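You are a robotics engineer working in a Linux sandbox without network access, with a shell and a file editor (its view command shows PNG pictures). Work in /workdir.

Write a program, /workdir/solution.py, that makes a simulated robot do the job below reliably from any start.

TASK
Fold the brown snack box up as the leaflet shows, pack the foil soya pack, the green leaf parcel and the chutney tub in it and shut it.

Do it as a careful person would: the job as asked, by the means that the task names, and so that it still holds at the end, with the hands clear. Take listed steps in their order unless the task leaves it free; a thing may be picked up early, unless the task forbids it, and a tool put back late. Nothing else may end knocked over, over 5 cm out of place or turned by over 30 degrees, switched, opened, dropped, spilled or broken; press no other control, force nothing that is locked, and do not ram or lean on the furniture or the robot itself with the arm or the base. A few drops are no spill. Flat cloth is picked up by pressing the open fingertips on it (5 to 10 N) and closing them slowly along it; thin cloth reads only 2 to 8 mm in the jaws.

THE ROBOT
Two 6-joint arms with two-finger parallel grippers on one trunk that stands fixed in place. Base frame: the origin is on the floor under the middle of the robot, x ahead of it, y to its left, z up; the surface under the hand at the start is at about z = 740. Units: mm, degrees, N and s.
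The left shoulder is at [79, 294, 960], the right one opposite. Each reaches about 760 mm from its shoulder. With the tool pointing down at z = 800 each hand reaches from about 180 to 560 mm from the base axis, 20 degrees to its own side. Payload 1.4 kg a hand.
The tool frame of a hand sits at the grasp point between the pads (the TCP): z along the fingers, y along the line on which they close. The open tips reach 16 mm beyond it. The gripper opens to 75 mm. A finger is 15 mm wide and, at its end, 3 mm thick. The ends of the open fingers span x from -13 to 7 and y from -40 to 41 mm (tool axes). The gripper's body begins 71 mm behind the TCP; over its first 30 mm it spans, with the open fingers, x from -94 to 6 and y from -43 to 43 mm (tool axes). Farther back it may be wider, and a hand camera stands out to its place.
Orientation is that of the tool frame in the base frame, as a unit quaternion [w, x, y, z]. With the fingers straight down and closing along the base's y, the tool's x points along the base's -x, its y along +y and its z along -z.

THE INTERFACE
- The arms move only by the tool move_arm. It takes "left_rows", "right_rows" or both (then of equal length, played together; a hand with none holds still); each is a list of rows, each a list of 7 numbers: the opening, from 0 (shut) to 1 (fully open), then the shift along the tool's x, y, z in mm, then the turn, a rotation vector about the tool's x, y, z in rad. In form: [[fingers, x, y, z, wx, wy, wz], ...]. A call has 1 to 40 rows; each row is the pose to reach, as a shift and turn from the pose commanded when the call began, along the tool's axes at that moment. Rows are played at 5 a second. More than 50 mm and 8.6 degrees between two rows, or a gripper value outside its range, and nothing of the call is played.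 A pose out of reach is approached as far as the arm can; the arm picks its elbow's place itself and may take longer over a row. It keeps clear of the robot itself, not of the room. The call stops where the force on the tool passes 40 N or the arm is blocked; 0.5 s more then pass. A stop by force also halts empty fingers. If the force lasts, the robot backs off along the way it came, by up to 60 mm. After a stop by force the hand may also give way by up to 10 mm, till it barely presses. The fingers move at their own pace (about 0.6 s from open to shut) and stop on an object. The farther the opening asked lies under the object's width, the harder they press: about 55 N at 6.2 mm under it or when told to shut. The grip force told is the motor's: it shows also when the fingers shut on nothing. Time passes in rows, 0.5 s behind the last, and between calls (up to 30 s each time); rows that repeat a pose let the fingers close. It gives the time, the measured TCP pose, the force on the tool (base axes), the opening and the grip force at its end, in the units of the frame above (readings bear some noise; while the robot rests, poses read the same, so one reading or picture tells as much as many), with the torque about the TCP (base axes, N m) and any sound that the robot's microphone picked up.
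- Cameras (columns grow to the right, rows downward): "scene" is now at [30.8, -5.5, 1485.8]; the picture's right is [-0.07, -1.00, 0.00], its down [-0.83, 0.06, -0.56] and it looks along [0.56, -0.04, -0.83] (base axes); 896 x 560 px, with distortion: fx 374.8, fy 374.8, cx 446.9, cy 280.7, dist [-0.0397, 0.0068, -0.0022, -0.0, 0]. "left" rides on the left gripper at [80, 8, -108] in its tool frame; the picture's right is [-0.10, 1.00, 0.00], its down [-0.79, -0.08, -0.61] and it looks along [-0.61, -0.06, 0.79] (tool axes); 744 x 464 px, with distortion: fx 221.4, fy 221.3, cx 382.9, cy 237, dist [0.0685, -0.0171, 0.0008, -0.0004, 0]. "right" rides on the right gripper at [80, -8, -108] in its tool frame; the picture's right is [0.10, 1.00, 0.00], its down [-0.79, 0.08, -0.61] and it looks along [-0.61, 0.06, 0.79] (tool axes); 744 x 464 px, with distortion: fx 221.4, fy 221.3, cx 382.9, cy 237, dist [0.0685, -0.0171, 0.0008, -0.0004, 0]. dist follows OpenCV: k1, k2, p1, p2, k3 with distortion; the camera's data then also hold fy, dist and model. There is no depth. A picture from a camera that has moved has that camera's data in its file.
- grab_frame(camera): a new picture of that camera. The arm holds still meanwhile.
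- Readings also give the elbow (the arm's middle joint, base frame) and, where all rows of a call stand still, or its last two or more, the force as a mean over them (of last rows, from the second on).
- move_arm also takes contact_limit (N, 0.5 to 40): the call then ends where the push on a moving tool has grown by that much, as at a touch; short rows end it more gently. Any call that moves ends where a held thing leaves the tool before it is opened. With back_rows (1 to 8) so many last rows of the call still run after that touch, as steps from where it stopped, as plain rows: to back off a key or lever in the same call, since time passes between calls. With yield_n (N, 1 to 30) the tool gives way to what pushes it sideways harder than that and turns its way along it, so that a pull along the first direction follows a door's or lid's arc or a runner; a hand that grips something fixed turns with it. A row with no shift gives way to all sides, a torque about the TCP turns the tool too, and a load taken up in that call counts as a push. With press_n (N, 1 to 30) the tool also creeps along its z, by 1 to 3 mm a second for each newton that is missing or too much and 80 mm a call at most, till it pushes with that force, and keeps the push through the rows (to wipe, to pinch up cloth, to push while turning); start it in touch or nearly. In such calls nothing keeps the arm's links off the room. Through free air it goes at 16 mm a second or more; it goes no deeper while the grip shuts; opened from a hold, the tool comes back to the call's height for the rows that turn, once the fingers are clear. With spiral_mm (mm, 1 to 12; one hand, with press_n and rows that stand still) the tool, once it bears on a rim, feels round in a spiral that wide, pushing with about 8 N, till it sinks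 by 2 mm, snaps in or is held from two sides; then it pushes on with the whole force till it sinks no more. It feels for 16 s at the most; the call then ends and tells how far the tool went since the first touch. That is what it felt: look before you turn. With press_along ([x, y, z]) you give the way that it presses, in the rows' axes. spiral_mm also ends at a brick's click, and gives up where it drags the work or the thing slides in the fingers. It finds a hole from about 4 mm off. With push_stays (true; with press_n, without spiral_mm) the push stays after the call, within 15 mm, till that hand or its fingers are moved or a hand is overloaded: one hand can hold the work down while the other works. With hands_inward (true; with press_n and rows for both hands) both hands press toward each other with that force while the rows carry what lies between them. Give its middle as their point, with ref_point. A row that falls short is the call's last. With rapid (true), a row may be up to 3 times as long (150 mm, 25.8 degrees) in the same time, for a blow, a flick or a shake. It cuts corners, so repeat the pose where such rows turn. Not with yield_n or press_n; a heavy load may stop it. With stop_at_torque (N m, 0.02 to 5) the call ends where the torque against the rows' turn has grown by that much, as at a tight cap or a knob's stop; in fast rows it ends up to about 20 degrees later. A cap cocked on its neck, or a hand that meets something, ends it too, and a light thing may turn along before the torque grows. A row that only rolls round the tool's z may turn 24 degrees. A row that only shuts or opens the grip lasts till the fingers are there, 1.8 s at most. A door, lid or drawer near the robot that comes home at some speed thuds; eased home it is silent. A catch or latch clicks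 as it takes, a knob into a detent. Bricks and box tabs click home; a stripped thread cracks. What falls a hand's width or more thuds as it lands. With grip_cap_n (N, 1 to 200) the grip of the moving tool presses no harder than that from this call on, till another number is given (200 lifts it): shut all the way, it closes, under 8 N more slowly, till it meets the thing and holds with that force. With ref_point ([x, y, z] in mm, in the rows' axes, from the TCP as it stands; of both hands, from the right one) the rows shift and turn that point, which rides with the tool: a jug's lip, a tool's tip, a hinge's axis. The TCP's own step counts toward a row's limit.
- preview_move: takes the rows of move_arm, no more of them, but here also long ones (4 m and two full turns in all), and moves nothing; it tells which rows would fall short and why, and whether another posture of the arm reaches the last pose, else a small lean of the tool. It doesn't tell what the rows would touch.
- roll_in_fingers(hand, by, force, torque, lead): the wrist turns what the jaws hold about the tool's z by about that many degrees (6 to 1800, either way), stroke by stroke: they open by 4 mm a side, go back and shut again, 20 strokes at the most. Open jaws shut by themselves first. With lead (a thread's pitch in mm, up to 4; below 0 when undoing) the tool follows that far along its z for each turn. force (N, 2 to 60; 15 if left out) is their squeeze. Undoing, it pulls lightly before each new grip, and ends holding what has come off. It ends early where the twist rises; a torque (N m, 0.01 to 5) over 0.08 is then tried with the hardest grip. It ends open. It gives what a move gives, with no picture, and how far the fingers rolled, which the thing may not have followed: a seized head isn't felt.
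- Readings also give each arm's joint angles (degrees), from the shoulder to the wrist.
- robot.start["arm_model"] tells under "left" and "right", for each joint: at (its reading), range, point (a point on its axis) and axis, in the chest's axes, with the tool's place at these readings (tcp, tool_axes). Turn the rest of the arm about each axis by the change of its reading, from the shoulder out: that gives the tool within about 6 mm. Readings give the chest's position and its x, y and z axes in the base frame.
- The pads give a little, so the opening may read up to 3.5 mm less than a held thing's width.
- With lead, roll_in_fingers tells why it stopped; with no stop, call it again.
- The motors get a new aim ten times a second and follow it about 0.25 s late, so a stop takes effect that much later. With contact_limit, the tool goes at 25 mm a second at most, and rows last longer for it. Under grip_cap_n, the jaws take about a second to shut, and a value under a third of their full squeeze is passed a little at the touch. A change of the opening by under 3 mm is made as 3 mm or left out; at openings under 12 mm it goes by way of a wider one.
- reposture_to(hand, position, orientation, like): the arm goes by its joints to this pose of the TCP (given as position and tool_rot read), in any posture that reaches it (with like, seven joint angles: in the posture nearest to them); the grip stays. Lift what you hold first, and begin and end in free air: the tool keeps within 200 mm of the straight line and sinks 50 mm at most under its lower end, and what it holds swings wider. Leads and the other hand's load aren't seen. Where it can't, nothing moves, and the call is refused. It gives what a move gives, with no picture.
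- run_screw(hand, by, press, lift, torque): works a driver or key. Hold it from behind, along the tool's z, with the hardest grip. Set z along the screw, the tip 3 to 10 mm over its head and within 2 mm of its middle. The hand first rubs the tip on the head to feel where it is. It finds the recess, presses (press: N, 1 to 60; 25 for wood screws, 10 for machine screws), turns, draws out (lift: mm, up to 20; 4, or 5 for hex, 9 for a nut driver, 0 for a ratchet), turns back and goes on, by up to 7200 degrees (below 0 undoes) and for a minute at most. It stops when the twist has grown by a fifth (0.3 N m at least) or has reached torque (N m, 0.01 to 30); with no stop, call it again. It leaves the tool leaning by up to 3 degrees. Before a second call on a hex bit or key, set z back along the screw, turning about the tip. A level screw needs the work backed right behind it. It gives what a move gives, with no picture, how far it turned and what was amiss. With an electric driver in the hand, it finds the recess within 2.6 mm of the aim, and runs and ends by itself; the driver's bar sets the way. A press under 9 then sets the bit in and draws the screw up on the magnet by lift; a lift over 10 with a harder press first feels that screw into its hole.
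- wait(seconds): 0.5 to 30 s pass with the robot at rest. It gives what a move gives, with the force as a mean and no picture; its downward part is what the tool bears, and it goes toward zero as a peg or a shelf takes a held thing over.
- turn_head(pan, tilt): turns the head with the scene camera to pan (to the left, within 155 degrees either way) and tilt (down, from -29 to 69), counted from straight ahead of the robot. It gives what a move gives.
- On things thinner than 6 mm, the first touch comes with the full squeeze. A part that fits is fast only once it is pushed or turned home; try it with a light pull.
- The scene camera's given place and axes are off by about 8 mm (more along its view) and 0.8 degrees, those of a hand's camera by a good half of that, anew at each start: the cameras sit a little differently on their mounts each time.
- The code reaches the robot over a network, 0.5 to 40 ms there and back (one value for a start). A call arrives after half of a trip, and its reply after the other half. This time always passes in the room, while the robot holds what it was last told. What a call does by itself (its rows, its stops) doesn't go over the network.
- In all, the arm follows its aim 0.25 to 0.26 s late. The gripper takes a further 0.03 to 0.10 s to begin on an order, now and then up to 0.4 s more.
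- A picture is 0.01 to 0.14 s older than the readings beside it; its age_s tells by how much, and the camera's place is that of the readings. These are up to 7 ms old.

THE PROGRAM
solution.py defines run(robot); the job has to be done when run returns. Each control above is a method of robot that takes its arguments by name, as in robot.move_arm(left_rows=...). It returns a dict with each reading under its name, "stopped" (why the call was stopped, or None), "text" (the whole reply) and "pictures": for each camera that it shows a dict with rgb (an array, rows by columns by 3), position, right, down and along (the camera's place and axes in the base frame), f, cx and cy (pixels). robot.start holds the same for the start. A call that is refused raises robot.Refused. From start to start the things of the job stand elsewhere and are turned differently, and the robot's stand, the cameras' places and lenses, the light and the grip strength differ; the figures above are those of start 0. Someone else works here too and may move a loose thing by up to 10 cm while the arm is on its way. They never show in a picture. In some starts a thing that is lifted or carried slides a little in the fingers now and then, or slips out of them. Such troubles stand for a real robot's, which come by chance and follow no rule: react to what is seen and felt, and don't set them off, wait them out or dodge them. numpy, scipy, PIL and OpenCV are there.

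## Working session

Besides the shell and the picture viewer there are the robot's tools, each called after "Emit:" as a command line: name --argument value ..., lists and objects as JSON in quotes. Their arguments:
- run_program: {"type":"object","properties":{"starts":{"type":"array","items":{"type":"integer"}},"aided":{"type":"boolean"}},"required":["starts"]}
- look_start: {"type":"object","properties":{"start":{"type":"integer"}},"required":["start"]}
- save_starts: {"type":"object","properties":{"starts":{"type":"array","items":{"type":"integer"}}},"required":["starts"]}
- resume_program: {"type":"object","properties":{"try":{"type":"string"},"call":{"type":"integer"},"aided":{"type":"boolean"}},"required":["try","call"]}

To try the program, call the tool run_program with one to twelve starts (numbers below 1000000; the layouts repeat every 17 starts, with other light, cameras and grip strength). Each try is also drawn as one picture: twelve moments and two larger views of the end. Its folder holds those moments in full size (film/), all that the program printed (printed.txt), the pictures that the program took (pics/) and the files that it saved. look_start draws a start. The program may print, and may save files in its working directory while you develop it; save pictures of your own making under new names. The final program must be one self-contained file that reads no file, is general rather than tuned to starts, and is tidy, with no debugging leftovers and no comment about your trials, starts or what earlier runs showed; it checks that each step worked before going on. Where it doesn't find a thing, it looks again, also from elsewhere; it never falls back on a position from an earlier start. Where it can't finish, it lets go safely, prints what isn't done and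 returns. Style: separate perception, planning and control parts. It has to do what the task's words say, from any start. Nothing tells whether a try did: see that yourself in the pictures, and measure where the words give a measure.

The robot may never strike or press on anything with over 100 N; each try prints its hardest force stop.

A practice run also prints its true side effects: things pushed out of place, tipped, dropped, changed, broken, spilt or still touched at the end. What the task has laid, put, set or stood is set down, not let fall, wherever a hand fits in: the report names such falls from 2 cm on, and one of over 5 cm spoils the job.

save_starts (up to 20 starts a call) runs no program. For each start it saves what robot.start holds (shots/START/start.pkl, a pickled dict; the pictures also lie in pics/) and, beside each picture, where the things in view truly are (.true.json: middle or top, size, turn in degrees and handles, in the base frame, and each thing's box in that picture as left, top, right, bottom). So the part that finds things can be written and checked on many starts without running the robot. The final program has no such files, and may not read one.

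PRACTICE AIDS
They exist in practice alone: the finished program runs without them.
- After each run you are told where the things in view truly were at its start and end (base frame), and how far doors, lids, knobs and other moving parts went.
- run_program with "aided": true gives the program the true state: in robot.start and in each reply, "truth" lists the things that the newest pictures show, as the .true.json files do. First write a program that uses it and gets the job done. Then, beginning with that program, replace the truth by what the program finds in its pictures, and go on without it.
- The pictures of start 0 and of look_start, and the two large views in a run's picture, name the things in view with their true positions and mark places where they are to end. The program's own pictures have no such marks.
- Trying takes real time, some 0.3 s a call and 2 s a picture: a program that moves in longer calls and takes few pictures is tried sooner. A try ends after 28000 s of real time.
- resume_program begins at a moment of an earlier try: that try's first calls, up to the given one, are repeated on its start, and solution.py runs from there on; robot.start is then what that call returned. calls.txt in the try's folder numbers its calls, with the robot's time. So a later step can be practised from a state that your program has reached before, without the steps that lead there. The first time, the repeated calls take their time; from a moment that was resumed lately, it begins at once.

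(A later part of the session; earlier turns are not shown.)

```bash
cd /workdir; cat src/c_planning.py
```

```text
# ======================================================================================
# Planning: aims, free space, and the search for a way to carry out a manoeuvre
# ======================================================================================

FINGERS_DOWN = np.diag([-1.0, 1.0, -1.0])
TIP = np.array([0.0, 0.0, TIP_LENGTH])


def attitude(yaw, lean=0.0, toward=0.0):
    """Fingers down, turned by yaw, with the wrist leaning toward a compass direction.

    At yaw 0 the jaws close along y, the camera is on the -x side and the gripper's body on +x.
    """
    return rotation([-sin(toward), cos(toward), 0], lean) @ rotation(Z, yaw) @ FINGERS_DOWN


class Aim:
    """Where a point of the tool is to be, how the tool stands, its opening and what it exerts there.

    With `shut` the jaws squeeze what fills that opening. `box` is the box as it should be by then.
    With `touching` the fingers may be on the table, on flat card and on the panels and things named.
    """

    def __init__(self, place, R, opening=0.0, force=(0, 0, 0), point=TIP, moment=(0, 0, 0), shut=False, box=None,
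                 touching=None):
        self.place, self.R, self.opening = np.asarray(place, float), R, opening
        self.force, self.point, self.moment = np.array([force, point, moment], float)
        self.shut, self.box, self.touching = shut, box, touching

    @property
    def tool(self):
        return Pose(self.place - self.R @ self.point, self.R)

    def but(self, **changes):
        return Aim(**{**vars(self), **changes})

    def about(self, point):
        """The same pose, given by another point of the tool."""
        return self.but(place=self.tool(point), point=point)

    def shifted(self, shift, **changes):
        return self.but(place=self.place + shift, **changes)

    def relaxed(self, **changes):
        return self.but(force=(0, 0, 0), moment=(0, 0, 0), **changes)

    def opened(self, opening, **changes):
        return self.relaxed(opening=opening, shut=False, **changes)

    def backed(self, distance):
        return self.relaxed().shifted(-distance * self.R[:, 2])

    def lifted(self, height):
        return self.relaxed().shifted(height * Z)

    def landing(self):
        """The aims that set the tool down gently and then put this aim's load on."""
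        return [self.lifted(height) for height in (8, 4, 1.5, 0)] + [self]

    def within(self, frame):
        """This aim, given in a frame, as seen from outside that frame."""
        return self.but(place=frame(self.place), R=frame.R @ self.R, force=frame.R @ self.force,
                        moment=frame.R @ self.moment)

    def toward(self, other, share):
        turn, start = Pose(R=self.R).step_to(Pose(R=other.R))[3:], self.tool(other.point)
        return other.but(place=start + share * (other.place - start), R=self.R @ rotation(turn, share),
                         force=self.force + share * (other.force - self.force),
                         moment=self.moment + share * (other.moment - self.moment))


# Parked, the hands are out of the head's view of the table and their cameras look at it from the sides.
PARKING = {hand: Aim((270, 435 * SIDE[hand], 950), attitude(0, 31, 120 * SIDE[hand]), JAW_SPAN) for hand in HANDS}


def stacked(aims, field):
    return np.array([getattr(aim, field) for aim in aims], float)


def tool_poses(aims):
    return Pose([aim.tool.p for aim in aims], stacked(aims, "R"))


def ball_row(start, end, count):
    return np.linspace(start, end, count, axis=-2)


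FINGER_BALLS = np.vstack([ball_row([0, 1, 12, 4], [0, 2, -4, 5], 3), ball_row([-1, 4, -14, 7], [-9, 17, -58, 16], 4),
                          ball_row([-11, 2, 3, 3], [-19, 3, -8, 4], 2), [[-42, 16, -58, 15]],
                          ball_row([-27, 4, -20, 6], [-75, 12, -60, 14], 4)])
BODY_BALLS = np.vstack([[[x, y, -86, 19] for x in (-12, -44, -76) for y in (-26, 0, 26)],
                        ball_row([-44, 0, -120, 34], [-44, 0, -180, 34], 3),
                        ball_row([0, 0, -125, 10], [70, 0, -120, 10], 4), [[88, 0, -118, 27]]])
HAND_BALLS = np.vstack([FINGER_BALLS, FINGER_BALLS * [1, -1, 1, 1], BODY_BALLS])
RADII = np.r_[HAND_BALLS[:, 3], np.linspace(42, 36, 3), np.linspace(76, 42, 6), np.linspace(48, 68, 5)]
IS_FINGER = np.arange(len(RADII)) < 2 * len(FINGER_BALLS)
BELOW_ELBOW = np.arange(len(RADII)) < len(RADII) - 5
JAW_TRAVEL = (np.sign(HAND_BALLS[:, 1]) * IS_FINGER[:len(HAND_BALLS)] / 2)[:, None] * Y


def arm_balls(hand, tools, openings):
    """For a stack of tool poses, the centres of balls that cover fingers, gripper, camera and arm."""
    local = HAND_BALLS[:, :3] + openings[:, None, None] * JAW_TRAVEL
    _, points, axes = arm_chain(hand, arm_joints(hand, tools)[0])
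    _, shoulder, elbow, knuckle, wrist, _ = points.swapaxes(0, 1)
    hump = elbow + 30 * unit(np.cross(knuckle - elbow, axes[:, 1]))
    motor = knuckle + 0.84 * (wrist - knuckle) + 68 * unit(np.cross(wrist - knuckle, axes[:, 1]))
    return np.hstack([local @ tools.R.swapaxes(1, 2) + tools.p[:, None], ball_row(knuckle, motor, 3),
                      ball_row(hump, knuckle, 6), ball_row(shoulder, elbow, 5)])


def gaps_between(first, second):
    """The least distances between two stacks of arms."""
    squares = dot(first, first) + dot(second, second).swapaxes(1, 2) - 2 * first @ second.swapaxes(1, 2)
    return np.min(np.sqrt(np.abs(squares)) - RADII - RADII[:, None], axis=(1, 2))


class Room:
    """What the arms and the box have to keep clear of. Gaps are in mm beyond a safe distance."""

    STAND = Block(Pose((-50, 0, 449)), (400, 1400, 898))

    def __init__(self, calibrations):
        self.calibrations = calibrations
        self.table = self.box = None
        self.things = {}

    def gaps(self, hand, aims, other_aims):
        """By kind of obstacle, the gap at each of a hand's aims while the other hand is at its own."""
        tools, openings, other = tool_poses(aims), stacked(aims, "opening"), OTHER[hand]
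        q, margin = self.calibrations[hand].unbent_joints(tools)
        strain = load_strain(hand, q, *(stacked(aims, field) for field in ("point", "force", "moment")))
        commands = arm_chain(hand, q + 1.1 * strain)[0]
        balls, commanded = arm_balls(hand, tools, openings), arm_balls(hand, commands, openings)
        at_work = np.array([aim.touching is not None for aim in aims])[:, None] & IS_FINGER
        on_table_top = (stacked(aims, "force")[:, 2] < 0) & (stacked(aims, "place")[:, 2] < TABLE_Z + 2 * CARD)

        def least(name, distances):
            spared = np.array([name in (aim.touching or ()) for aim in aims])[:, None]
            return np.where(at_work, np.where(spared, np.inf, 3 * (distances - RADII) + 8), distances - RADII).min(1)

        gaps = {"reach": np.minimum(2 * (margin - 4), 3 * arm_joints(hand, commands)[1]),
                "stand": (self.STAND.distances([balls, commanded]) - RADII)[..., BELOW_ELBOW].min((0, 2)) - 16,
                "table": np.where(at_work, np.inf, balls[..., 2] - RADII - TABLE_Z - CARD).min(1),
                "table's edge": np.where(on_table_top, -self.table.distances(stacked(aims, "place")) - 10, np.inf),
                "other arm": gaps_between(
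                    commanded, arm_balls(other, tool_poses(other_aims), stacked(other_aims, "opening"))) - 20}
        gaps.update({name: least(name, thing.distances(balls)) for name, thing in self.things.items()})
        boxes = np.array([aim.box or self.box for aim in aims])
        distances = np.full((len(PANELS), *at_work.shape), np.inf)
        for box in set(boxes):
            found = box.distances(balls[boxes == box].reshape(-1, 3)).reshape(len(PANELS), -1, len(RADII))
            distances[:, boxes == box] = np.where(box.raised[:, None, None], found, np.inf)
        return {**gaps, **{name: least(name, found) for name, found in zip(PANELS, distances)}}

    def clearances(self, hand, aims, other_aim):
        return np.min(list(self.gaps(hand, aims, [other_aim]).values()), 0)

    def box_gaps(self, boxes):
        """The gaps of the box itself. Where it is too near to something already, it may stay as near."""
        boxes = [self.box, *boxes]
        rims = np.array([COARSE_RIM.of(box)[0] for box in boxes])
        gaps = {name: thing.distances(rims).min(1) - 4 for name, thing in {**self.things, "stand": self.STAND}.items()}
        gaps["table's edge"] = 15 - self.table.distances([box.corners("base") for box in boxes]).max(1)
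        return {"box and " + name: np.where(gap > gap[0] - 1, np.inf, gap - min(gap[0], 0)) for name, gap in gaps.items()}


def plan_swing(hand, start, end):
    """A path on which all joints turn evenly, lifted where it would sag below a straight line."""
    first, last = arm_joints(hand, start.tool)[0], arm_joints(hand, end.tool)[0]
    count = 2 + int(np.max(np.abs(last - first) / [5, 5, 6, 8, 8, 8]))
    shares = np.arange(1, count) / count
    tools = arm_chain(hand, first + shares[:, None] * (last - first))[0]
    tools.p[:, 2] = np.maximum(tools.p[:, 2], (1 - shares) * start.tool.p[2] + shares * end.tool.p[2])
    return [end.relaxed(place=p + R @ TIP, R=R, point=TIP) for p, R in zip(tools.p, tools.R)] + [end]


def plan_transit(room, hand, start, end, other_aim):
    """A free path between two aims: direct, or by way of poses that are higher up or farther out."""
    def clearance(aims):
        return room.clearances(hand, [aim.relaxed(touching=None, box=end.box) for aim in aims], other_aim).min()

    needed = min(clearance([start, end]), 15) - 8
    direct = plan_swing(hand, start, end)
    generator, best = np.random.default_rng(0), (clearance(direct), direct)
    for attempt in range(1, 200):
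        if best[0] >= needed:
            break
        spread = min(1.0, 0.3 + attempt / 30)
        ways = [direct[len(direct) // 2]] if attempt % 2 else [start.relaxed(opening=end.opening), end]
        ways = [way.shifted(spread * generator.uniform([-60, -90, 0], [110, 90, 130]),
                            R=rotation(Y, -spread * generator.uniform(0, 30)) @ way.R) for way in ways]
        path = [aim for a, b in zip([start] + ways, ways + [end]) for aim in plan_swing(hand, a, b)]
        best = max(best, (clearance(path), path), key=lambda option: option[0])
    if best[0] < min(needed, 0) - 6:
        raise Failed(f"there is no free way for the {hand} hand")
    return best[1]


def plan_views(room, hand, count):
    """Varied poses from which a hand's camera sees much of the flat blank's outline."""
    outline, middle = room.box.pose(outline_samples(12.0)[0]), room.box.pose([0, -40, 0])
    generator, views = np.random.default_rng(0), []
    for _ in range(4000):
        place = generator.uniform([250, -330, 810], [580, 330, 900])
        aim = Aim(place, attitude(*generator.uniform([-170, 0, 0], [170, 50, 360])), JAW_SPAN)
        sight = unit(aim.tool.inverse()(outline) - [80, 0, -108])
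        seen = (sight @ [-0.61, 0, 0.79] > 0.62) & (sight @ [0.79, 0, 0.61] > -0.1) & (sight[:, 0] < 0.08)
        if seen.mean() > 0.5 and np.linalg.norm(place - middle) < 340 + max(0, -SIDE[hand] * middle[1] - 150):
            views.append(aim)
    joints, margins = arm_joints(hand, tool_poses(views))
    usable = np.flatnonzero((margins > 12) & (room.clearances(hand, views, PARKING[OTHER[hand]]) > 25))
    chosen, weighted = list(usable[:1]), joints * [3, 1, 1, 1, 1.5, 0.5]
    while len(chosen) < min(count, len(usable)):
        chosen.append(usable[np.linalg.norm(weighted[usable, None] - weighted[chosen], axis=2).min(1).argmax()])
    return [views[index] for index in sorted(chosen, key=lambda index: -joints[index, 5])]


class Rehearsal:
    """Stands in for the arms while a manoeuvre is thought through, and notes where they would go."""

    def __init__(self):
        self.aims, self.visits, self.needs = dict(PARKING), {hand: [] for hand in HANDS}, {}

    def move(self, routes, **_):
        for leg in zip(*routes.values()):
            self.aims.update(zip(routes, leg))
            for hand in routes:
                self.visits[hand].append((self.aims[hand], self.aims[OTHER[hand]]))

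    def go(self, hand, *aims, **_):
        self.move({hand: aims})

    def unloaded(self, hand):
        return self.aims[hand].relaxed()

    def locate(self, _, item):
        return item

    def need(self, **gaps):
        self.needs.update(gaps)

    def ignore(self, *_, **__):
        """What does not lead a hand anywhere plays no part in a rehearsal."""

    reach = grasp = go
    settle = wait = confirm = clicked = ignore

    def least_gaps(self, room):
        found = [room.gaps(hand, *zip(*visits)) for hand, visits in self.visits.items() if visits]
        found.append(room.box_gaps({aim.box or room.box for visits in self.visits.values() for aim, _ in visits}))
        least = {}
        for name, gap in [entry for gaps in [*found, self.needs] for entry in gaps.items()]:
            least[name] = min(least.get(name, np.inf), np.min(gap))
        return least


class Near:
    """A setting that may stray from its best value, within a range and at a cost for each unit."""

    def __init__(self, best, low, high, cost):
        self.best, self.low, self.high, self.cost = best, low, high, cost

    def varied(self, value, change):
        return float(np.clip(round(value + change * (self.high - self.low)), self.low, self.high))


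class Plan:
    """A manoeuvre with all its settings, rated by their cost and by the room that it leaves."""

    AMPLE_GAP = 12.0

    def __init__(self, room, manoeuvre, settings, cost):
        self.manoeuvre, self.settings, self.box = manoeuvre, settings, room.box
        if "box_x" in settings:
            self.box = room.box.moved(on_table(settings["box_x"], settings["box_y"], settings["box_yaw"]))
        rehearsal = Rehearsal()
        self.outcome = self.run(rehearsal) or self.box
        self.gaps = rehearsal.least_gaps(room)
        self.clearance = min(self.gaps.values())
        self.penalty = cost + sum(0.6 * max(0, self.AMPLE_GAP - gap) + 4 * max(0, -gap) for gap in self.gaps.values())

    def run(self, arms):
        """Gives the box as the manoeuvre should leave it, or None if that is as before."""
        settings = {name: value for name, value in self.settings.items() if not name.startswith("box_")}
        return self.manoeuvre(arms, self.box, **settings)

    def __lt__(self, other):
        return self.penalty < other.penalty


def station(x, y, yaw):
    """Options that leave it to the search where the box is to stand."""
    return {"box_x": Near(x, 300, 470, 0.03), "box_y": Near(y, -150, 70, 0.03), "box_yaw": Near(yaw, -45, 45, 0.08)}


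def find_plan(room, manoeuvre, /, **options):
    """Search a manoeuvre's settings: each is a fixed value, a tuple of alternatives or a `Near`."""
    options = {**(manoeuvre.__kwdefaults__ or {}), **options}
    ranges = {name: option for name, option in options.items() if isinstance(option, Near)}
    choices = {name: option if isinstance(option, tuple) else [getattr(option, "best", option)]
               for name, option in options.items()}
    generator = np.random.default_rng(0)

    def rated(settings):
        return Plan(room, manoeuvre, settings, sum(n.cost * abs(settings[name] - n.best) for name, n in ranges.items()))

    def improved(plan, rounds, spread):
        for _ in range(rounds):
            names = generator.permutation(list(ranges))[:generator.integers(1, 5)]
            changes = {name: ranges[name].varied(plan.settings[name], spread * generator.normal()) for name in names}
            plan = min(plan, rated({**plan.settings, **changes}))
        return plan

    plans = [rated(dict(zip(choices, values))) for values in product(*choices.values())]
    for count, effort, spread in ((8, 2, 0.4), (3, 6, 0.25), (1, 12, 0.12), (1, 6, 0.04)):
        if min(plans).penalty > 2:
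            plans = [improved(plan, effort * len(ranges), spread) for plan in sorted(plans)[:count]]
    return min(plans)
```

```bash
cd /workdir; cat src/d_manoeuvres.py
```

```text
# ======================================================================================
# Planning: the manoeuvres
#
# Each takes the arms (or a rehearsal), the box as it stands and the settings found by the search.
# Creases spring back by nearly half, so each is bent far past its place and held there for a while.
# ======================================================================================

EITHER_WAY = (90, -90)
PINCHED_CARD, PINCHED_WALL = 2.5, 9.0
ROLLED = {"front wall": 90, "wall top": 82, "inner wall": 98}
DOUBLE_WALL = (*FRONT_STRIP, "left front ear", "right front ear")
WORK_ZONE = Block(on_table(375, -155, 0), (410, 660, 1000))
SLOTS = {TUB: (7, -54, 0), SOYA: (-36, 12, 79), LEAF: (43, 12, 101)}  # u, v and turn in the box


class Grip:
    """A way for a hand to stand across a crease: jaws closing across it, wrist tilted along it."""

    def __init__(self, name, yaw, tilt, along, touching=None):
        self.name, self.yaw, self.tilt, self.along = name, yaw, tilt, along
        self.touching = touching or carried_by([name])
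        self.R = rotation(X, tilt) @ attitude(yaw)

    def aim(self, box, place, angle, opening, force=(0, 0, 0), point=TIP, moment=0.0):
        """An aim in the crease's frame (outward, up), with the jaws' faces parallel to a panel at `angle`."""
        return Aim((place[0], 0, place[1]), rotation(Y, 90 - angle) @ self.R, opening, force, point, -moment * Y,
                   box=box, touching=self.touching).within(box.crease(self.name, self.along))

    def tip(self, offset=0.0):
        """The lowest corner of the fingers' ends, `offset` toward the finger on the box's inside."""
        return np.array([6.0 * np.clip(self.tilt * self.yaw / 450, -1, 1), np.sign(self.yaw) * offset, TIP_LENGTH])

    def face(self, box, name):
        """Maps points of the flat blank on a panel into the crease's frame."""
        return box.crease(self.name, self.along).inverse() @ box.placement(name)

    def pinch(self, box, angle, radius, press=0.0, moment=0.0):
        place = (radius * cos(angle), CARD / 2 + radius * sin(angle))
        aim = self.aim(box.folded({self.name: angle}), place, angle, PINCHED_CARD, moment=moment)
        return aim.but(force=-press * Z, shut=True)


def handle(box, along, tilt=0, height=14):
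    """The aim that holds the box by its finished front wall."""
    return Grip("front wall", -90, tilt, along, DOUBLE_WALL).aim(box, (-3.5, height), 90, PINCHED_WALL).but(shut=True)


def approach(arms, hand, aim):
    arms.reach(hand, aim)
    arms.settle(hand)
    arms.confirm(hand)


def take_hold(arms, box, hand, aim, opening, distance=50):
    ready = aim.opened(opening, box=box)
    approach(arms, hand, ready.backed(distance))
    arms.go(hand, ready, step=12)
    arms.settle(hand, tolerance=2.5)
    arms.grasp(hand, aim.relaxed(), cap=45)


def release(arms, hand, aim, opening=30, distance=55):
    free = aim.opened(opening)
    arms.go(hand, free, hold=2)
    arms.go(hand, free.backed(distance), step=14)


def steady(arms, box, hand, spot, press, lean, swing, roll):
    """Hold the box down with the fingertips on flat card, `spot` along its middle line."""
    heading = SIDE[hand] * (90 + swing)
    aim = Aim(box.pose((0, spot, CARD)), attitude(heading + roll, lean, heading), 14, -press * Z, box=box, touching=())
    aim = aim.but(point=TIP - np.clip(aim.R[2] * 12, -1, 1) * [6, aim.opening / 2 + 2, 0])
    approach(arms, hand, aim.lifted(70))
    arms.go(hand, *aim.landing(), step=16)
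    return aim


def lift_off(arms, hand, box):
    aim = arms.unloaded(hand).but(box=box)
    arms.go(hand, aim, aim.lifted(70), step=14)


def slide(arms, box, *, goal, wall, hand=HANDS, yaw=EITHER_WAY, tilt=Near(0, -45, 45, 0.1),
          along=Near(0, -50, 50, 0.04), angle=Near(85, 60, 100, 0.1), percent=Near(100, 30, 100, 0.8)):
    """Take the box by a raised wall and slide it toward a pose."""
    way = box.pose.step_to(goal) * percent / 100
    stages = [box.moved(box.pose.nudged(share * way)) for share in np.linspace(0, 1, 6)]
    if wall == "front wall":
        route = [handle(stage, 0.6 * along, tilt, height=28) for stage in stages]
    else:
        in_line = [name for name in carried_by([wall]) if name == wall or box.angles[name] < 45]
        route = [Grip(wall, yaw, tilt, along, in_line).pinch(stage, angle, 26) for stage in stages]
    take_hold(arms, box, hand, route[0], 40 + max(0, min(angle - box.angles[wall], 30)))
    arms.go(hand, *route[1:], step=12, turn=3)
    arms.settle(hand, along=[X, Y], tolerance=3)
    release(arms, hand, arms.unloaded(hand), 40)
    return stages[-1]


def pry(arms, box, *, name, hand=HANDS, yaw=EITHER_WAY, tilt=Near(0, -25, 25, 0.3), along=Near(0, -35, 35, 0.1),
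        lean=Near(45, 24, 45, 1.0)):
    """Lift a side by its edge: one fingertip holds the base down and the other pad carries the edge."""
    grip, rest, length = Grip(name, yaw, tilt, along), max(box.angles[name], 0), PANELS[name].length
    inset = min(68 - length * cos(rest), 30)

    def straddling(width):
        return grip.aim(box, (width / 2 + 1.5 - inset, CARD / 2), 87.5, width, -28 * Z, grip.tip())

    def rise(angle):
        return min(0.9, sin(rest) + inset / length * sin(angle))

    def leaning(angle):
        width = inset * cos(angle) + length * np.sqrt(1 - rise(angle)**2) - 3
        return grip.aim(box, (-inset, CARD), 90 + angle, width, -29 * Z, grip.tip(width / 2 + 1.5)).but(shut=True)

    approach(arms, hand, straddling(JAW_SPAN).backed(length * sin(rest) + 22))
    arms.go(hand, *straddling(JAW_SPAN).landing(), step=14)
    arms.go(hand, straddling(inset - 1.5 + length * cos(rest)).but(shut=True), hold=3,
            grip_cap_n=16 if rest < 8 else 12)
    arms.go(hand, *map(leaning, np.linspace(0, lean, 5)[1:]), turn=4, step=8)
    here = arms.unloaded(hand)
    eased = here.about(grip.tip(here.opening / 2 + 1.5)).but(force=-7 * Z)
    free = eased.opened(JAW_SPAN, point=grip.tip(JAW_SPAN / 2 + 1.5))
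    arms.go(hand, eased, free.lifted(4), free.backed(40).lifted(15), step=14)
    return box.folded({name: 90 - acos(rise(lean))})


def crease_over(arms, box, *, name, hand=HANDS, yaw=EITHER_WAY, tilt=Near(0, -25, 25, 0.3),
                along=Near(0, -35, 35, 0.1), lean=Near(40, 30, 45, 0.3)):
    """Bend a raised side far inward: one fingertip stands on the base and the other finger closes toward it."""
    grip = Grip(name, yaw, tilt, along)

    def stroke(angle, opening, push=0):
        return grip.aim(box, (-46, CARD), 90 + angle, opening, (-push, 0, -27), grip.tip(opening / 2 + 1.5))

    approach(arms, hand, stroke(0, JAW_SPAN).backed(68))
    arms.go(hand, *stroke(0, JAW_SPAN).landing(), step=14, grip_cap_n=25)
    arms.go(hand, *[stroke(share * lean, JAW_SPAN - 22 * share, 3 * share) for share in np.linspace(0, 1, 8)[1:]],
            *[stroke(lean, opening, min(5, opening / 6)) for opening in (46, 39, 32, 25, 18, 12, 7)])
    arms.wait(18)
    arms.go(hand, stroke(lean, 7).but(force=-12 * Z), *[stroke(lean, opening).lifted(5) for opening in (20, 35, 50, 65)],
            stroke(10, JAW_SPAN).backed(8), stroke(10, JAW_SPAN).backed(70))
    return box.folded({name: 89})


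def fold_ear(arms, box, *, name, spot, yaw=EITHER_WAY, tilt=Near(90, 60, 105, 0.15), lead=Near(0, 0, 25, 0.2),
             peak=Near(162, 140, 162, 1.5), lean=Near(25, 5, 45, 0.1), swing=Near(20, -30, 55, 0.03),
             roll=(180, 90, -90)):
    """Pinch an ear from above and turn it far inward, while the other hand holds the box down."""
    hand = "left" if "front" in name else "right"
    down, rest = -np.sign(box.crease(name).R[2, 1]), box.angles[name]
    grip, start = Grip(name, yaw, down * tilt, -8 * down), rest + lead
    steady(arms, box, OTHER[hand], spot, 12, lean, swing, roll)
    take_hold(arms, box, hand, grip.pinch(box, start, 40), min(JAW_SPAN, 40 + 120 * sin(lead)))
    arms.go(hand, *[grip.pinch(box, start + share * (peak - start), 40, 3, 0.1 * share)
                    for share in np.linspace(0, 1, 8)[1:]])
    arms.wait(15)
    route = [grip.pinch(box, 90 + share * (peak - 90), 40, 3 * share, 0.1 * share) for share in (0.66, 0.33, 0)]
    arms.go(hand, *route)
    release(arms, hand, route[-1])
    lift_off(arms, OTHER[hand], route[-1].box)
    return route[-1].box


def roll_front_wall(arms, box, *, tilt=Near(-32, -45, -15, 0.1), along=Near(45, 25, 55, 0.1),
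                    first_tilt=Near(-18, -30, 10, 0.1), side_yaw=EITHER_WAY, side_tilt=Near(15, -30, 45, 0.1),
                    side_along=Near(-20, -55, 30, 0.05), top_yaw=(0, 180), top_turn=Near(0, -30, 30, 0.05),
                    top_tilt=Near(0, -20, 20, 0.3), top_lean=Near(8, 0, 22, 0.3), top_along=Near(-55, -62, -20, 0.05)):
    """Raise the front wall and roll its inner half over the ears; hold it so while the tabs are pressed home."""
    lifter = Grip("front wall", -90, first_tilt, 10, DOUBLE_WALL)
    clamp = Grip("front wall", -90, tilt, along, DOUBLE_WALL)
    side = Grip("left side", side_yaw, side_tilt, side_along, ["left side"])
    top = Grip("front wall", top_yaw + top_turn, top_tilt, top_along, DOUBLE_WALL)
    wall, curl = box.angles["front wall"], box.angles["wall top"] + box.angles["inner wall"]
    rolled, holding = box.folded(ROLLED), side.pinch(box, 90, 24, 20, 0.1)

    def pushing(grip, angles, radius, angle, opening, push, pull=0):
        stage = box.folded(dict(zip(FRONT_STRIP, angles)))
        face = grip.face(stage, "inner wall")
        return grip.aim(stage, face((0, INNER_V + radius, 0))[::2], angle, opening, face.R @ [0, pull, push],
                        grip.tip(opening / 2 + 2))

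    def shoving(grip, angle, lean, radius, push):
        place = radius * np.array([cos(angle), sin(angle)])
        return grip.aim(box.folded({"front wall": angle}), place, lean, 45, -push * X, grip.tip(-22.5))

    def against_holder(route, **options):
        braced = [holding.but(force=holding.force - 0.6 * aim.force * [1, 1, 0], box=aim.box) for aim in route]
        arms.move({"left": route, "right": braced}, **options)

    lying = box.corners("inner wall")[:, 2].max() < TABLE_Z + 25
    if curl > 70 and not lying:
        route = [shoving(lifter, wall - 25, 45, 42, 0), shoving(lifter, (wall + 90) / 2, 42, 42, 2),
                 shoving(lifter, 90, 42, 42, 4), shoving(clamp, 90, 65, 42, 4), shoving(clamp, 90, 88, 38, 3)]
    else:
        route = [lifter.aim(box, (distance, 2), 48, 0, point=lifter.tip(-3)) for distance in (124, 92)]
        route += [pushing(lifter, (90 * share, 10, 8), max(28, 40 - 24 * share), 45 + 35 * share, 0, 3)
                  for share in np.linspace(0, 1, 8)[1:]]
        route += [pushing(clamp, *stage) for stage in (
            ((90, 35, 15), 30, 85, 20, 6, 1), ((90, 60, 15), 32, 85, 35, 7, 1), ((88, 85, 20), 34, 85, 70, 8, 1),
            ((88, 90, 45), 36, 88, 65, 11, 5))]
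    approach(arms, "left", route[0].lifted(40))
    arms.go("left", route[0], step=12)
    arms.settle("left")
    take_hold(arms, box, "right", holding, 34)
    if lying:  # tip the box, so that a finger fits under the wall
        arms.go("right", side.pinch(box, 90, 24).lifted(34), step=10)
    arms.go("left", route[1], step=8)
    arms.move({"left": [route[2]], "right": [holding.relaxed()]}, step=8)
    against_holder(route[2:], step=10, grip_cap_n=200)
    squeezing = clamp.aim(rolled, (-3.5, 18), 90, PINCHED_WALL, -4 * Z, clamp.tip()).but(shut=True)
    for opening, reach, height, press in ((45, 28, 20, 12), (30, 24, 18, 8)):
        against_holder([clamp.aim(rolled, (-reach, height), 90, opening, -press * Z, clamp.tip(opening / 2))], hold=2)
    against_holder([squeezing], hold=4)
    arms.go("left", squeezing.but(opening=15, shut=False), hold=2)
    arms.grasp("left", squeezing, cap=12)
    release(arms, "right", arms.unloaded("right"))
    pressing = top.aim(rolled, (-7, 58), 90 + top_lean, 8)
    arms.reach("right", pressing.lifted(30))
    for shift in (0, -5, 5):
        spot = pressing.shifted(shift * box.pose.R[:, 1])
        arms.go("right", spot.lifted(10), step=12)
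        arms.settle("right")
        arms.go("right", *spot.landing())
        for press in (14, 20, 25, 29, 32, 34):
            if not arms.clicked(2):
                arms.go("right", spot.but(force=-press * Z), hold=2)
        arms.go("right", spot, spot.lifted(10), step=14)
        if arms.clicked(2):
            break
    arms.go("right", pressing.lifted(50))
    release(arms, "left", arms.unloaded("left"), 40)
    return rolled


def raise_back_wall(arms, box, *, yaw=EITHER_WAY, tilt=Near(0, -20, 20, 0.2), along=Near(0, -35, 35, 0.08),
                    handle_along=Near(-10, -30, 20, 0.05)):
    """Tip the box by its front wall, pass a finger under the lid and sweep the back wall upright."""
    grip, holding = Grip("back wall", yaw, tilt, along), handle(box, handle_along)
    sweep = [grip.aim(box.folded({"back wall": max(0, angle - 12), "lid": min(angle, 15)}),
                      (radius * cos(angle), 6 + radius * sin(angle)), lean, 0, point=grip.tip(-3))
             for radius, angle, lean in ((290, 0, 45), (240, 0, 45), (240, 15, 45), (235, 30, 45), (230, 45, 45),
                                         (215, 60, 50), (200, 75, 55), (190, 90, 62), (185, 101, 66))]
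    take_hold(arms, box, "left", holding, 40, 60)
    approach(arms, "right", sweep[0].lifted(40))
    arms.go("right", sweep[0], step=12)
    crease = box.crease("front wall")
    arms.go("left", holding.within(turn_about(crease.p, crease.R[:, 1], 7)).lifted(3), turn=2, hold=2)
    arms.go("right", sweep[1], step=12)
    arms.move({"left": [holding.but(force=-4 * Z)], "right": [sweep[2]]}, step=14)
    arms.go("right", *sweep[3:], step=14)
    arms.wait(3)
    sprung = box.folded({"back wall": 28, "lid": 2})
    arms.go("right", *sweep[-2:2:-1], sweep[2].backed(30).but(box=sprung), sweep[2].backed(80).but(box=sprung), step=14)
    release(arms, "left", arms.unloaded("left"), 40, 60)
    return sprung


def fold_lid_panel(arms, box, *, name, tilt, along, lead, swing, turn, peak, seconds, yaw=EITHER_WAY,
                   radius=Near(28, 24, 34, 0.5), handle_along=Near(-20, -30, 20, 0.03)):
    """Pinch a wing or the flap and turn it inward. To keep it in reach, the lid swings and the box turns along."""
    grip, rest = Grip(name, yaw, tilt, along, (name, "lid")), box.angles[name]
    pliant = box.folded({"flap": box.angles["flap"] - 15 * (name != "flap")})

    def stage(share, lift):
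        turned = pliant.moved(box.pose @ Pose(R=rotation(Z, share * turn)))
        raised = turned.folded({"back wall": box.angles["back wall"] + lift * swing})
        return grip.pinch(raised, rest + lead + share * (peak - rest - lead), radius, moment=0.2 * lift)

    def follow(route):
        arms.move({"right": route, "left": [handle(aim.box, handle_along).but(force=-4 * Z) for aim in route]})

    sprung = stage(max(0, (0.56 * peak - rest - lead) / max(peak - rest - lead, 1)), 0)
    take_hold(arms, box, "left", handle(box, handle_along), 40, 60)
    arms.go("left", handle(box, handle_along).but(force=-4 * Z))
    take_hold(arms, pliant, "right", stage(0, 0).but(place=grip.pinch(box, rest + lead / 4, radius).place), 48, 38)
    follow([stage(share, share) for share in (0.25, 0.5, 0.75, 1)])
    arms.wait(seconds)
    follow([stage(0.75, 0.75), sprung])
    release(arms, "right", sprung, 30, 42)
    release(arms, "left", arms.unloaded("left"), 40, 60)
    return box.moved(sprung.box.pose).folded({name: 0.56 * peak})


def shut_lid(arms, box, *, tilt=Near(10, -10, 25, 0.2), along=Near(-15, -40, 10, 0.1), fork_tilt=Near(10, -15, 20, 0.2),
             fork_along=Near(12, -10, 30, 0.15), stop_angle=Near(52, 46, 62, 0.3), stop_tilt=Near(0, -20, 20, 0.1)):
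    """The right hand sweeps the lid over; the left takes it by lid and flap and tucks the flap in.

    Meanwhile the other hand's fingertips stand on the table and keep the box from sliding away.
    """
    sweeper = Grip("back wall", 90, tilt, along)
    fork = Grip("back wall", 90, fork_tilt, fork_along, (*LID_PARTS, *DOUBLE_WALL))
    front = Grip("front wall", -90, stop_tilt, -along, DOUBLE_WALL)
    wall, lid, flap = (box.angles[name] for name in ("back wall", "lid", "flap"))
    ahead, behind = (box.moved(box.pose @ Pose(shift * Y)) for shift in (4, 0))  # pushed against each stop

    def sweeping(wall, lid, distance, angle, push=0.0):
        stage = box.folded({"back wall": wall, "lid": lid})
        face = sweeper.face(stage, "lid")
        return sweeper.aim(stage, face((0, LID_V - distance, -2))[::2], angle, 0, face.R @ (push * Z), sweeper.tip())

    def tucking(at, gape, flap, push=0.0, press=1.0, depth=33):
        stage = at.folded({"back wall": 90, "lid": 90 - gape, "flap": flap})
        on_lid = fork.face(stage, "lid")((0, FLAP_V + 26, 0))[::2]
        span = on_lid - fork.face(stage, "flap")((0, FLAP_V - depth, 0))[::2]
        opening = np.hypot(*span)
        return fork.aim(stage, on_lid, 90 + atan2(span[1], span[0]), opening, (push, 0, -press), fork.tip(-opening / 2))

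    stages = ((50, 3, 150, 45), (75, 7, 148, 50, 0.5), (90, 14, 142, 55, 0.8), (90, 30, 130, 60, 0.8),
              (90, 45, 110, 60, 1), (90, 56, 92, 60, 1.2))
    sweep = [sweeping(*stage) for stage in stages if sum(stage[:2]) > wall + lid + 5] + [sweeping(90, 64, 85, 60, 1.5)]
    if wall + lid < 60:
        entry = [sweeper.aim(box, (radius, 25), 45, 0, point=sweeper.tip()) for radius in (245, 195)]
    else:
        entry = [sweeping(wall - 25, lid, 152, 50).but(box=box)]
    stop = front.aim(box, (8, 0), stop_angle, 0, -14 * Z, front.tip())
    approach(arms, "left", stop.backed(60))
    arms.go("left", *stop.landing(), step=14)
    approach(arms, "right", entry[0])
    arms.go("right", *entry, sweeping(wall, lid, 152, 45), *sweep, step=12)
    arms.go("left", stop.relaxed(), stop.backed(70))
    ready = tucking(ahead, 29, flap - 10, press=0, depth=42)
    arms.reach("left", ready.backed(40))
    arms.settle("left")
    arms.go("left", ready, tucking(ahead, 22, flap - 5, depth=38), step=10)
    held = ahead.folded({"back wall": 90, "lid": 68})
    stop = sweeper.aim(held, (7, 0), 55, 0, -14 * Z, sweeper.tip())
    arms.go("right", sweep[-1].backed(25), *[sweeper.aim(held, place, 55, 0, point=sweeper.tip())
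                                             for place in ((40, 80), (19, 20))], *stop.landing(), step=14)
    for stage in ((21, 78, 1), (20, 92, 2.5), (18, 108, 4), (13, 106, 4, 3), (9, 100, 3, 4, 22), (5, 95, 1, 4, 11)):
        arms.go("left", tucking(ahead, *stage), step=8, hold=1, grip_cap_n=20)
    shut = behind.folded({"back wall": 90, "lid": 91, "flap": 88})
    arms.go("left", fork.aim(shut, (-139, 55), 90, 24, -8 * Z, fork.tip(-12)), step=8, hold=3)
    lift_off(arms, "left", shut)
    arms.go("right", stop.relaxed(box=shut), stop.backed(70).but(box=shut))
    return shut


def item_grip(box, item, yaw, lean, opening):
    return Aim((0, 0, 7), attitude(yaw, lean, yaw), opening, box=box, touching=(item.name,)).within(item.foot)


def pick_up(arms, box, *, item, hand, yaw, lean):
    """Take a thing gently across its width, centred on it by the hand's camera."""
    opening = min(JAW_SPAN, item.width + 24)
    approach(arms, hand, item_grip(box, item, yaw, lean, opening).lifted(36))
    aim = item_grip(box, arms.locate(hand, item), yaw, lean, opening)
    arms.go(hand, aim.lifted(24), aim, step=10)
    arms.settle(hand)
    arms.grasp(hand, aim.but(opening=item.width, shut=True), cap=5)


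def put_down(arms, box, hand, goal, yaw, lean):
    """Carry what the hand holds, no higher than need be, and set it down."""
    height = 64 if box.raised.any() else 30
    free = item_grip(box, goal, yaw, lean, goal.width + 7)
    start, end = arms.unloaded(hand).lifted(height + 3), free.but(shut=True)
    arms.go(hand, start, step=12, carrying=True)
    arms.go(hand, *plan_swing(hand, start, end.lifted(height)), carrying=True)
    arms.settle(hand)
    arms.go(hand, end.lifted(1.5), step=8, carrying=True)
    arms.go(hand, free, hold=3)
    arms.go(hand, free.lifted(height + 10), step=12)


def set_aside(arms, box, *, room, item, y, x=(490, 420, 350, 280), x_shift=Near(0, -45, 45, 0.02),
              turn=Near(0, -60, 60, 0.08), hand=HANDS, flip=(0, 180), spin=Near(0, -90, 90, 0),
              lean=Near(0, -48, 48, 0.15)):
    """Move a thing to where it is out of the way and in easy reach of the left hand."""
    goal, yaw = Item(item.name, on_table(x + x_shift, y, turn)), flip + spin * (item.name == TUB)
    others = [thing.distances(goal.outline).min() for name, thing in room.things.items() if name != item.name]
    arms.need(edge=-room.table.distances(goal.outline).max() - 8, zone=WORK_ZONE.distances(goal.outline).min() - 4,
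              spacing=min(others + [box.distances(goal.outline).min()]) - 10,
              nearness=490 - np.hypot(*(goal.foot.p - arm_root("left"))[:2]))
    pick_up(arms, box, item=item, hand=hand, yaw=yaw, lean=lean)
    put_down(arms, box, hand, goal, yaw, lean)


def rake(arms, box, *, room, item, hand=HANDS, roll=(0, 90, -90), lean=Near(25, 0, 60, 0.25),
         swing=Near(0, -40, 40, 0.02), veer=Near(0, -80, 80, 0.15), aside=Near(0, -35, 35, 0.2),
         stroke=Near(70, 30, 70, 0.15)):
    """Draw a thing that lies too far away to be grasped toward the left hand's side."""
    way = rotation(Z, veer) @ unit(([380, 300, 0] - item.foot.p) * [1, 1, 0])
    along = item.foot.R[:, 0]
    line = item.pose.p + aside * (item.name != TUB) * along - np.arange(0, 100, 2)[:, None] * way
    behind = line[np.argmax(item.distances(line) > 12)] * [1, 1, 0] + (TABLE_Z + 7) * Z
    heading = atan2(*(arm_root(hand) - behind)[1::-1]) + swing
    start = Aim(behind, attitude(heading + 180 + roll, lean, heading), 24 * (roll == 0), box=box, touching=(item.name,))
    track = np.vstack([item.outline + share * (stroke - 8) * way for share in (0.5, 1)])
    for name, thing in {**room.things, "box": box}.items():
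        if name != item.name:
            now = thing.distances(item.outline).min()
            arms.need(**{"raked to " + name: thing.distances(track).min() - min(now - 8, 8)})
    approach(arms, hand, start.lifted(36))
    arms.go(hand, start, start.shifted(stroke * way), start.shifted((stroke - 10) * way).lifted(6), step=7)
    arms.go(hand, start.shifted((stroke - 10) * way).lifted(50))


def pack(arms, box, *, item, flip=(0, 180), end=(0, 180), spin=Near(0, -90, 90, 0), turn=Near(0, -90, 90, 0),
         lean=Near(0, -32, 32, 0.25)):
    u, v, yaw = SLOTS[item.name]
    is_round = item.name == TUB
    goal = Item(item.name, box.pose @ Pose((u, v, CARD), rotation(Z, yaw + end + turn * is_round)))
    pick_up(arms, box, item=item, hand="left", yaw=flip + spin * is_round, lean=lean)
    put_down(arms, box, "left", goal, flip + spin * is_round, lean)
```

```bash
cd /workdir; cat src/f_job.py
```

```text
# ======================================================================================
# The job
# ======================================================================================

STATION = (380, -50, -3)  # where the box is best worked on: x, y and turn
SQUARE = 83  # a crease counts as folded from this angle on
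LEAST_CLEARANCE = -12.0


def guesses_for(name):
    """The angles that a crease, and those that bend along with it, may be found at."""
    if name == "front wall":
        return [dict(zip(FRONT_STRIP, (wall, 0.46 * curl, 0.54 * curl)))
                for wall, curl in product(range(0, 91, 10), range(0, 181, 20))]
    if name == "back wall":
        return [{"back wall": wall, "lid": lid} for wall, lid in product(range(0, 91, 10), range(2, 93, 10))]
    return [{name: angle} for angle in range(-24 if "ear" in name else 0, 115, 6)]


def repeat(step, until, tries, problem):
    """Do a step till what is seen afterwards shows that it has worked."""
    for _ in range(tries):
        if until():
            return
        step()
    if not until():
        raise Failed(problem)


class Job:
    def __init__(self, robot):
        self.robot = robot
        self.arms = Arms(robot)
        self.room = self.arms.room
        self.leaflet = None
        self.items = {}

    def angle(self, name):
        return self.room.box.angles[name]

    # ---- looking ----

    def turn_head(self, pan=0, tilt=60):
        self.arms.note(self.robot.turn_head(pan=pan, tilt=tilt))

    def look_around(self, find, what):
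        """Turn the head this way and that till `find` gets something from its picture."""
        for pan, tilt in ((0, 60), (20, 55), (-20, 55), (40, 50)):
            self.turn_head(pan, tilt)
            found = find(self.arms.picture("scene"))
            if found:
                self.turn_head()
                return found
        raise Failed(f"{what} is not to be seen")

    def survey(self, picture):
        """Find table, leaflet and blank, and correct the head camera's pose by the blank's known shape."""
        table = find_table(picture)
        rough = table and find_blank(picture, table)
        if not rough:
            return False
        blank = BoxTracker([picture]).track(Box(rough)).pose
        found = locate_camera(picture, blank.inverse() @ picture.camera, (8, 8, 8, 0.8, 0.8, 1.5), (10, 6, 4, 2, 2))
        if not found:
            return False
        self.arms.head_error = self.arms.head_error @ picture.camera.inverse() @ blank @ found[0]
        picture.camera = blank @ found[0]
        self.room.box, self.room.table = Box(blank), find_table(picture)
        self.note_things(picture)
        return True

    def is_inside(self, item):
        return np.abs(self.room.box.pose.inverse()(item.foot.p)[:2]).max() < 80 and self.angle("front wall") > SQUARE

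    def note_things(self, picture):
        box = self.room.box
        self.items = find_items(picture, self.room.table)
        self.leaflet = self.leaflet or find_leaflet(picture, self.room.table)
        loose = {name: item for name, item in self.items.items() if not self.is_inside(item)}
        self.room.things = {**loose, "leaflet": self.leaflet} if self.leaflet else loose
        marks = {"box": box.landmarks, **{name: item.landmarks for name, item in loose.items()}}
        self.arms.landmarks = {name: points[~picture.shows("table", points)] for name, points in marks.items()}

    def look(self, *creases):
        """With the hands out of the way, measure the box's pose, these creases and the places of the things."""
        self.arms.park()
        if self.angle("back wall") > 5:  # the open lid sinks slowly
            creases = dict.fromkeys(("back wall", *creases))
        pictures = [self.arms.picture(camera) for camera in ("scene", *HANDS)]
        self.room.box = BoxTracker(pictures).track(self.room.box, [guesses_for(name) for name in creases])
        self.note_things(pictures[0])

    def item(self, name):
        if name not in self.items:
            self.items[name] = self.look_around(lambda picture: find_items(picture, self.room.table).get(name),
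                                                "the " + name)
        return self.items[name]

    def calibrate(self, hand):
        """Learn where a hand truly is from its own camera's views of the blank, if that lay still meanwhile."""
        arm, calibration, blank = self.arms[hand], self.arms[hand].calibration, self.room.box.pose
        shots = []
        for aim in [*plan_views(self.room, hand, 10), PARKING[hand]]:
            self.arms.reach(hand, aim)
            arm.learn_friction()
            shots.append((arm.q, self.arms.picture(hand)))
        self.look_around(self.survey, "the flat box")
        if np.abs(blank.step_to(self.room.box.pose)).max() < 2:
            calibration.mount = locate_mount([picture for _, picture in shots], calibration.mount)
            for q, picture in shots:
                found = locate_camera(picture, blank.inverse() @ calibration.camera(q))
                if found:
                    calibration.add_view(q, blank @ found[0], found[1])
        self.arms.jump(hand, PARKING[hand])

    # ---- planning and doing one manoeuvre ----

    def holds(self):
        """The walls by which the box can be moved."""
        if self.arms.clicked(2):
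            return {"wall": "front wall", "hand": "left", "yaw": -90}
        walls = tuple(name for name in SIDES if self.angle(name) > 50)
        return {"wall": walls} if walls else None

    def carry_out(self, plan, creases=()):
        if plan.clearance < LEAST_CLEARANCE:
            raise Failed("there is no room to " + plan.manoeuvre.__name__.replace("_", " "))
        try:
            plan.run(self.arms)
            self.room.box = plan.outcome
            self.arms.park()
        except (Interrupted, self.robot.Refused):
            self.arms.back_out()
        self.look(*creases)

    def perform(self, manoeuvre, creases=(), near=STATION, **options):
        """Carry out a manoeuvre, after sliding the box if there is more room elsewhere, and look at the outcome."""
        plan = find_plan(self.room, manoeuvre, **options)
        for gain in (8, 16, 25, 40):
            if plan.penalty < gain or not self.holds():
                break
            elsewhere = find_plan(self.room, manoeuvre, **options, **station(*near))
            if elsewhere.penalty > plan.penalty - gain:
                break
            move = find_plan(self.room, slide, goal=elsewhere.box.pose, **self.holds())
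            self.carry_out(move, [move.settings["wall"]] if move.settings["wall"] in SIDES else [])
            plan = find_plan(self.room, manoeuvre, **options)
        self.carry_out(plan, creases)

    # ---- the steps ----

    def get_ready(self):
        for hand in HANDS:
            self.arms.jump(hand, PARKING[hand])
        self.look_around(self.survey, "the flat box")
        for hand in HANDS:
            repeat(lambda: self.calibrate(hand), lambda: len(self.arms[hand].calibration.views) >= 6, 3,
                   f"the {hand} hand's camera does not see the box well")

    def is_handy(self, name):
        item = self.item(name)
        if self.is_inside(item):
            return True
        if WORK_ZONE.distances(item.outline).min() < -4 and not self.arms.clicked(2):
            return False
        yaws = tuple(range(0, 360, 45 if name == TUB else 180))
        return find_plan(self.room, pick_up, item=item, hand="left", yaw=yaws, lean=Near(0, -15, 15, 0)).clearance > 0

    def bring_near(self, name):
        item = self.item(name)
        edge = self.room.table.outline[:, 1].max()
        plan = find_plan(self.room, set_aside, room=self.room, item=item,
                         y=Near(min(max(item.foot.p[1], 260), edge - 50), 190, 430, 0.02))
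        if plan.clearance < 0:
            raking = find_plan(self.room, rake, room=self.room, item=item)
            plan = raking if raking.clearance > plan.clearance else plan
        self.carry_out(plan)

    def fetch(self, name):
        repeat(lambda: self.bring_near(name), lambda: self.is_handy(name), 9, f"the {name} cannot be brought into reach")

    def clear_work_zone(self):
        for name in sorted(ITEM_SIZES, key=lambda name: np.linalg.norm(self.item(name).foot.p - arm_root("left"))):
            self.fetch(name)

    def raise_side(self, name):
        self.perform(pry if self.angle(name) < 56 else crease_over, carried_by([name]), name=name)

    def raise_sides(self):
        for name in sorted(SIDES, key=lambda name: find_plan(self.room, pry, name=name).penalty):
            repeat(lambda: self.raise_side(name), lambda: self.angle(name) > SQUARE, 10, f"the {name} does not stay up")

    def fold_ears(self):
        for end, spot in (("front", Near(-230, -290, -170, 0.03)), ("back", Near(170, 20, 185, 0.03))):
            for name in (f"left {end} ear", f"right {end} ear"):
                repeat(lambda: self.perform(fold_ear, [name], name=name, spot=spot), lambda: self.angle(name) > SQUARE, 4,
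                       f"the {name} does not stay in")

    def lock_front_wall(self):
        repeat(lambda: self.perform(roll_front_wall, ["front wall"], (420, -65, -25)),
               lambda: self.arms.clicked(2) and self.angle("front wall") > SQUARE, 4, "the front wall does not lock")

    def raise_back_wall(self):
        repeat(lambda: self.perform(raise_back_wall, ["back wall"]), lambda: self.angle("back wall") > 14, 4,
               "the back wall does not come up")

    def fold_lid_panel(self, name):
        near, tilt, along, lead, swing, turn = {
            "left wing": ((397, 24, -26), Near(62, -35, 95, 0.02), Near(-30, -40, -15, 0.3), 26, 27, 0),
            "right wing": ((383, -16, 25), Near(-23, -95, 35, 0.02), Near(30, 15, 40, 0.3), 18, -8, -43),
            "flap": ((405, 0, 8), Near(12, -35, 35, 0.05), Near(-16, -40, 40, 0.03), 18, 0, 10)}[name]
        peak, seconds = (Near(120, 114, 120, 1.0), 0.5) if name == "flap" else (Near(156, 140, 156, 1.2), 25)
        self.perform(fold_lid_panel, [name], near, name=name, tilt=tilt, along=along, peak=peak,
                     seconds=seconds, lead=Near(lead, 0, 34, 0.05), swing=Near(swing, -15, 45, 0.05),
                     turn=Near(turn, -50, 50, 0.05))

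    def fold_lid_panels(self):
        for name, angle in (("left wing", SQUARE), ("right wing", SQUARE), ("flap", 50)):
            repeat(lambda: self.fold_lid_panel(name), lambda: self.angle(name) > angle, 4, f"the {name} does not stay in")

    def is_packed(self, name):
        """Whether a thing lies in the box, clear of where the lid's wings and flap come down."""
        u, v, _ = self.room.box.pose.inverse()(self.item(name).outline).T
        return np.abs(u).max() < 81 and v.max() < 78 and v.min() > -90

    def pack_item(self, name):
        self.fetch(name)
        self.perform(pack, item=self.item(name))

    def pack_items(self):
        for name in [*SLOTS, *SLOTS]:
            repeat(lambda: self.pack_item(name), lambda: self.is_packed(name), 6, f"the {name} does not get into the box")

    def shut_box(self):
        repeat(lambda: self.perform(shut_lid, ["back wall"], (384, -70, 0)),
               lambda: self.angle("back wall") + self.angle("lid") > 176, 4, "the lid does not stay shut")

    def steps(self):
        return [("finding the box", self.get_ready), ("making room", self.clear_work_zone),
                ("raising the sides", self.raise_sides), ("folding the ears in", self.fold_ears),
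                ("locking the front wall", self.lock_front_wall), ("raising the back wall", self.raise_back_wall),
                ("folding the lid's wings and flap", self.fold_lid_panels), ("packing", self.pack_items),
                ("shutting the lid", self.shut_box)]


def run(robot):
    job = Job(robot)
    steps = job.steps()
    for index, (_, step) in enumerate(steps):
        try:
            step()
        except (Failed, robot.Refused) as problem:
            with suppress(Failed, robot.Refused):
                job.arms.back_out()
                job.arms.park()
            print(f"Stopped: {problem}. Not done: {', '.join(name for name, _ in steps[index:])}.")
            return
    print("The box is folded, packed and shut.")
```

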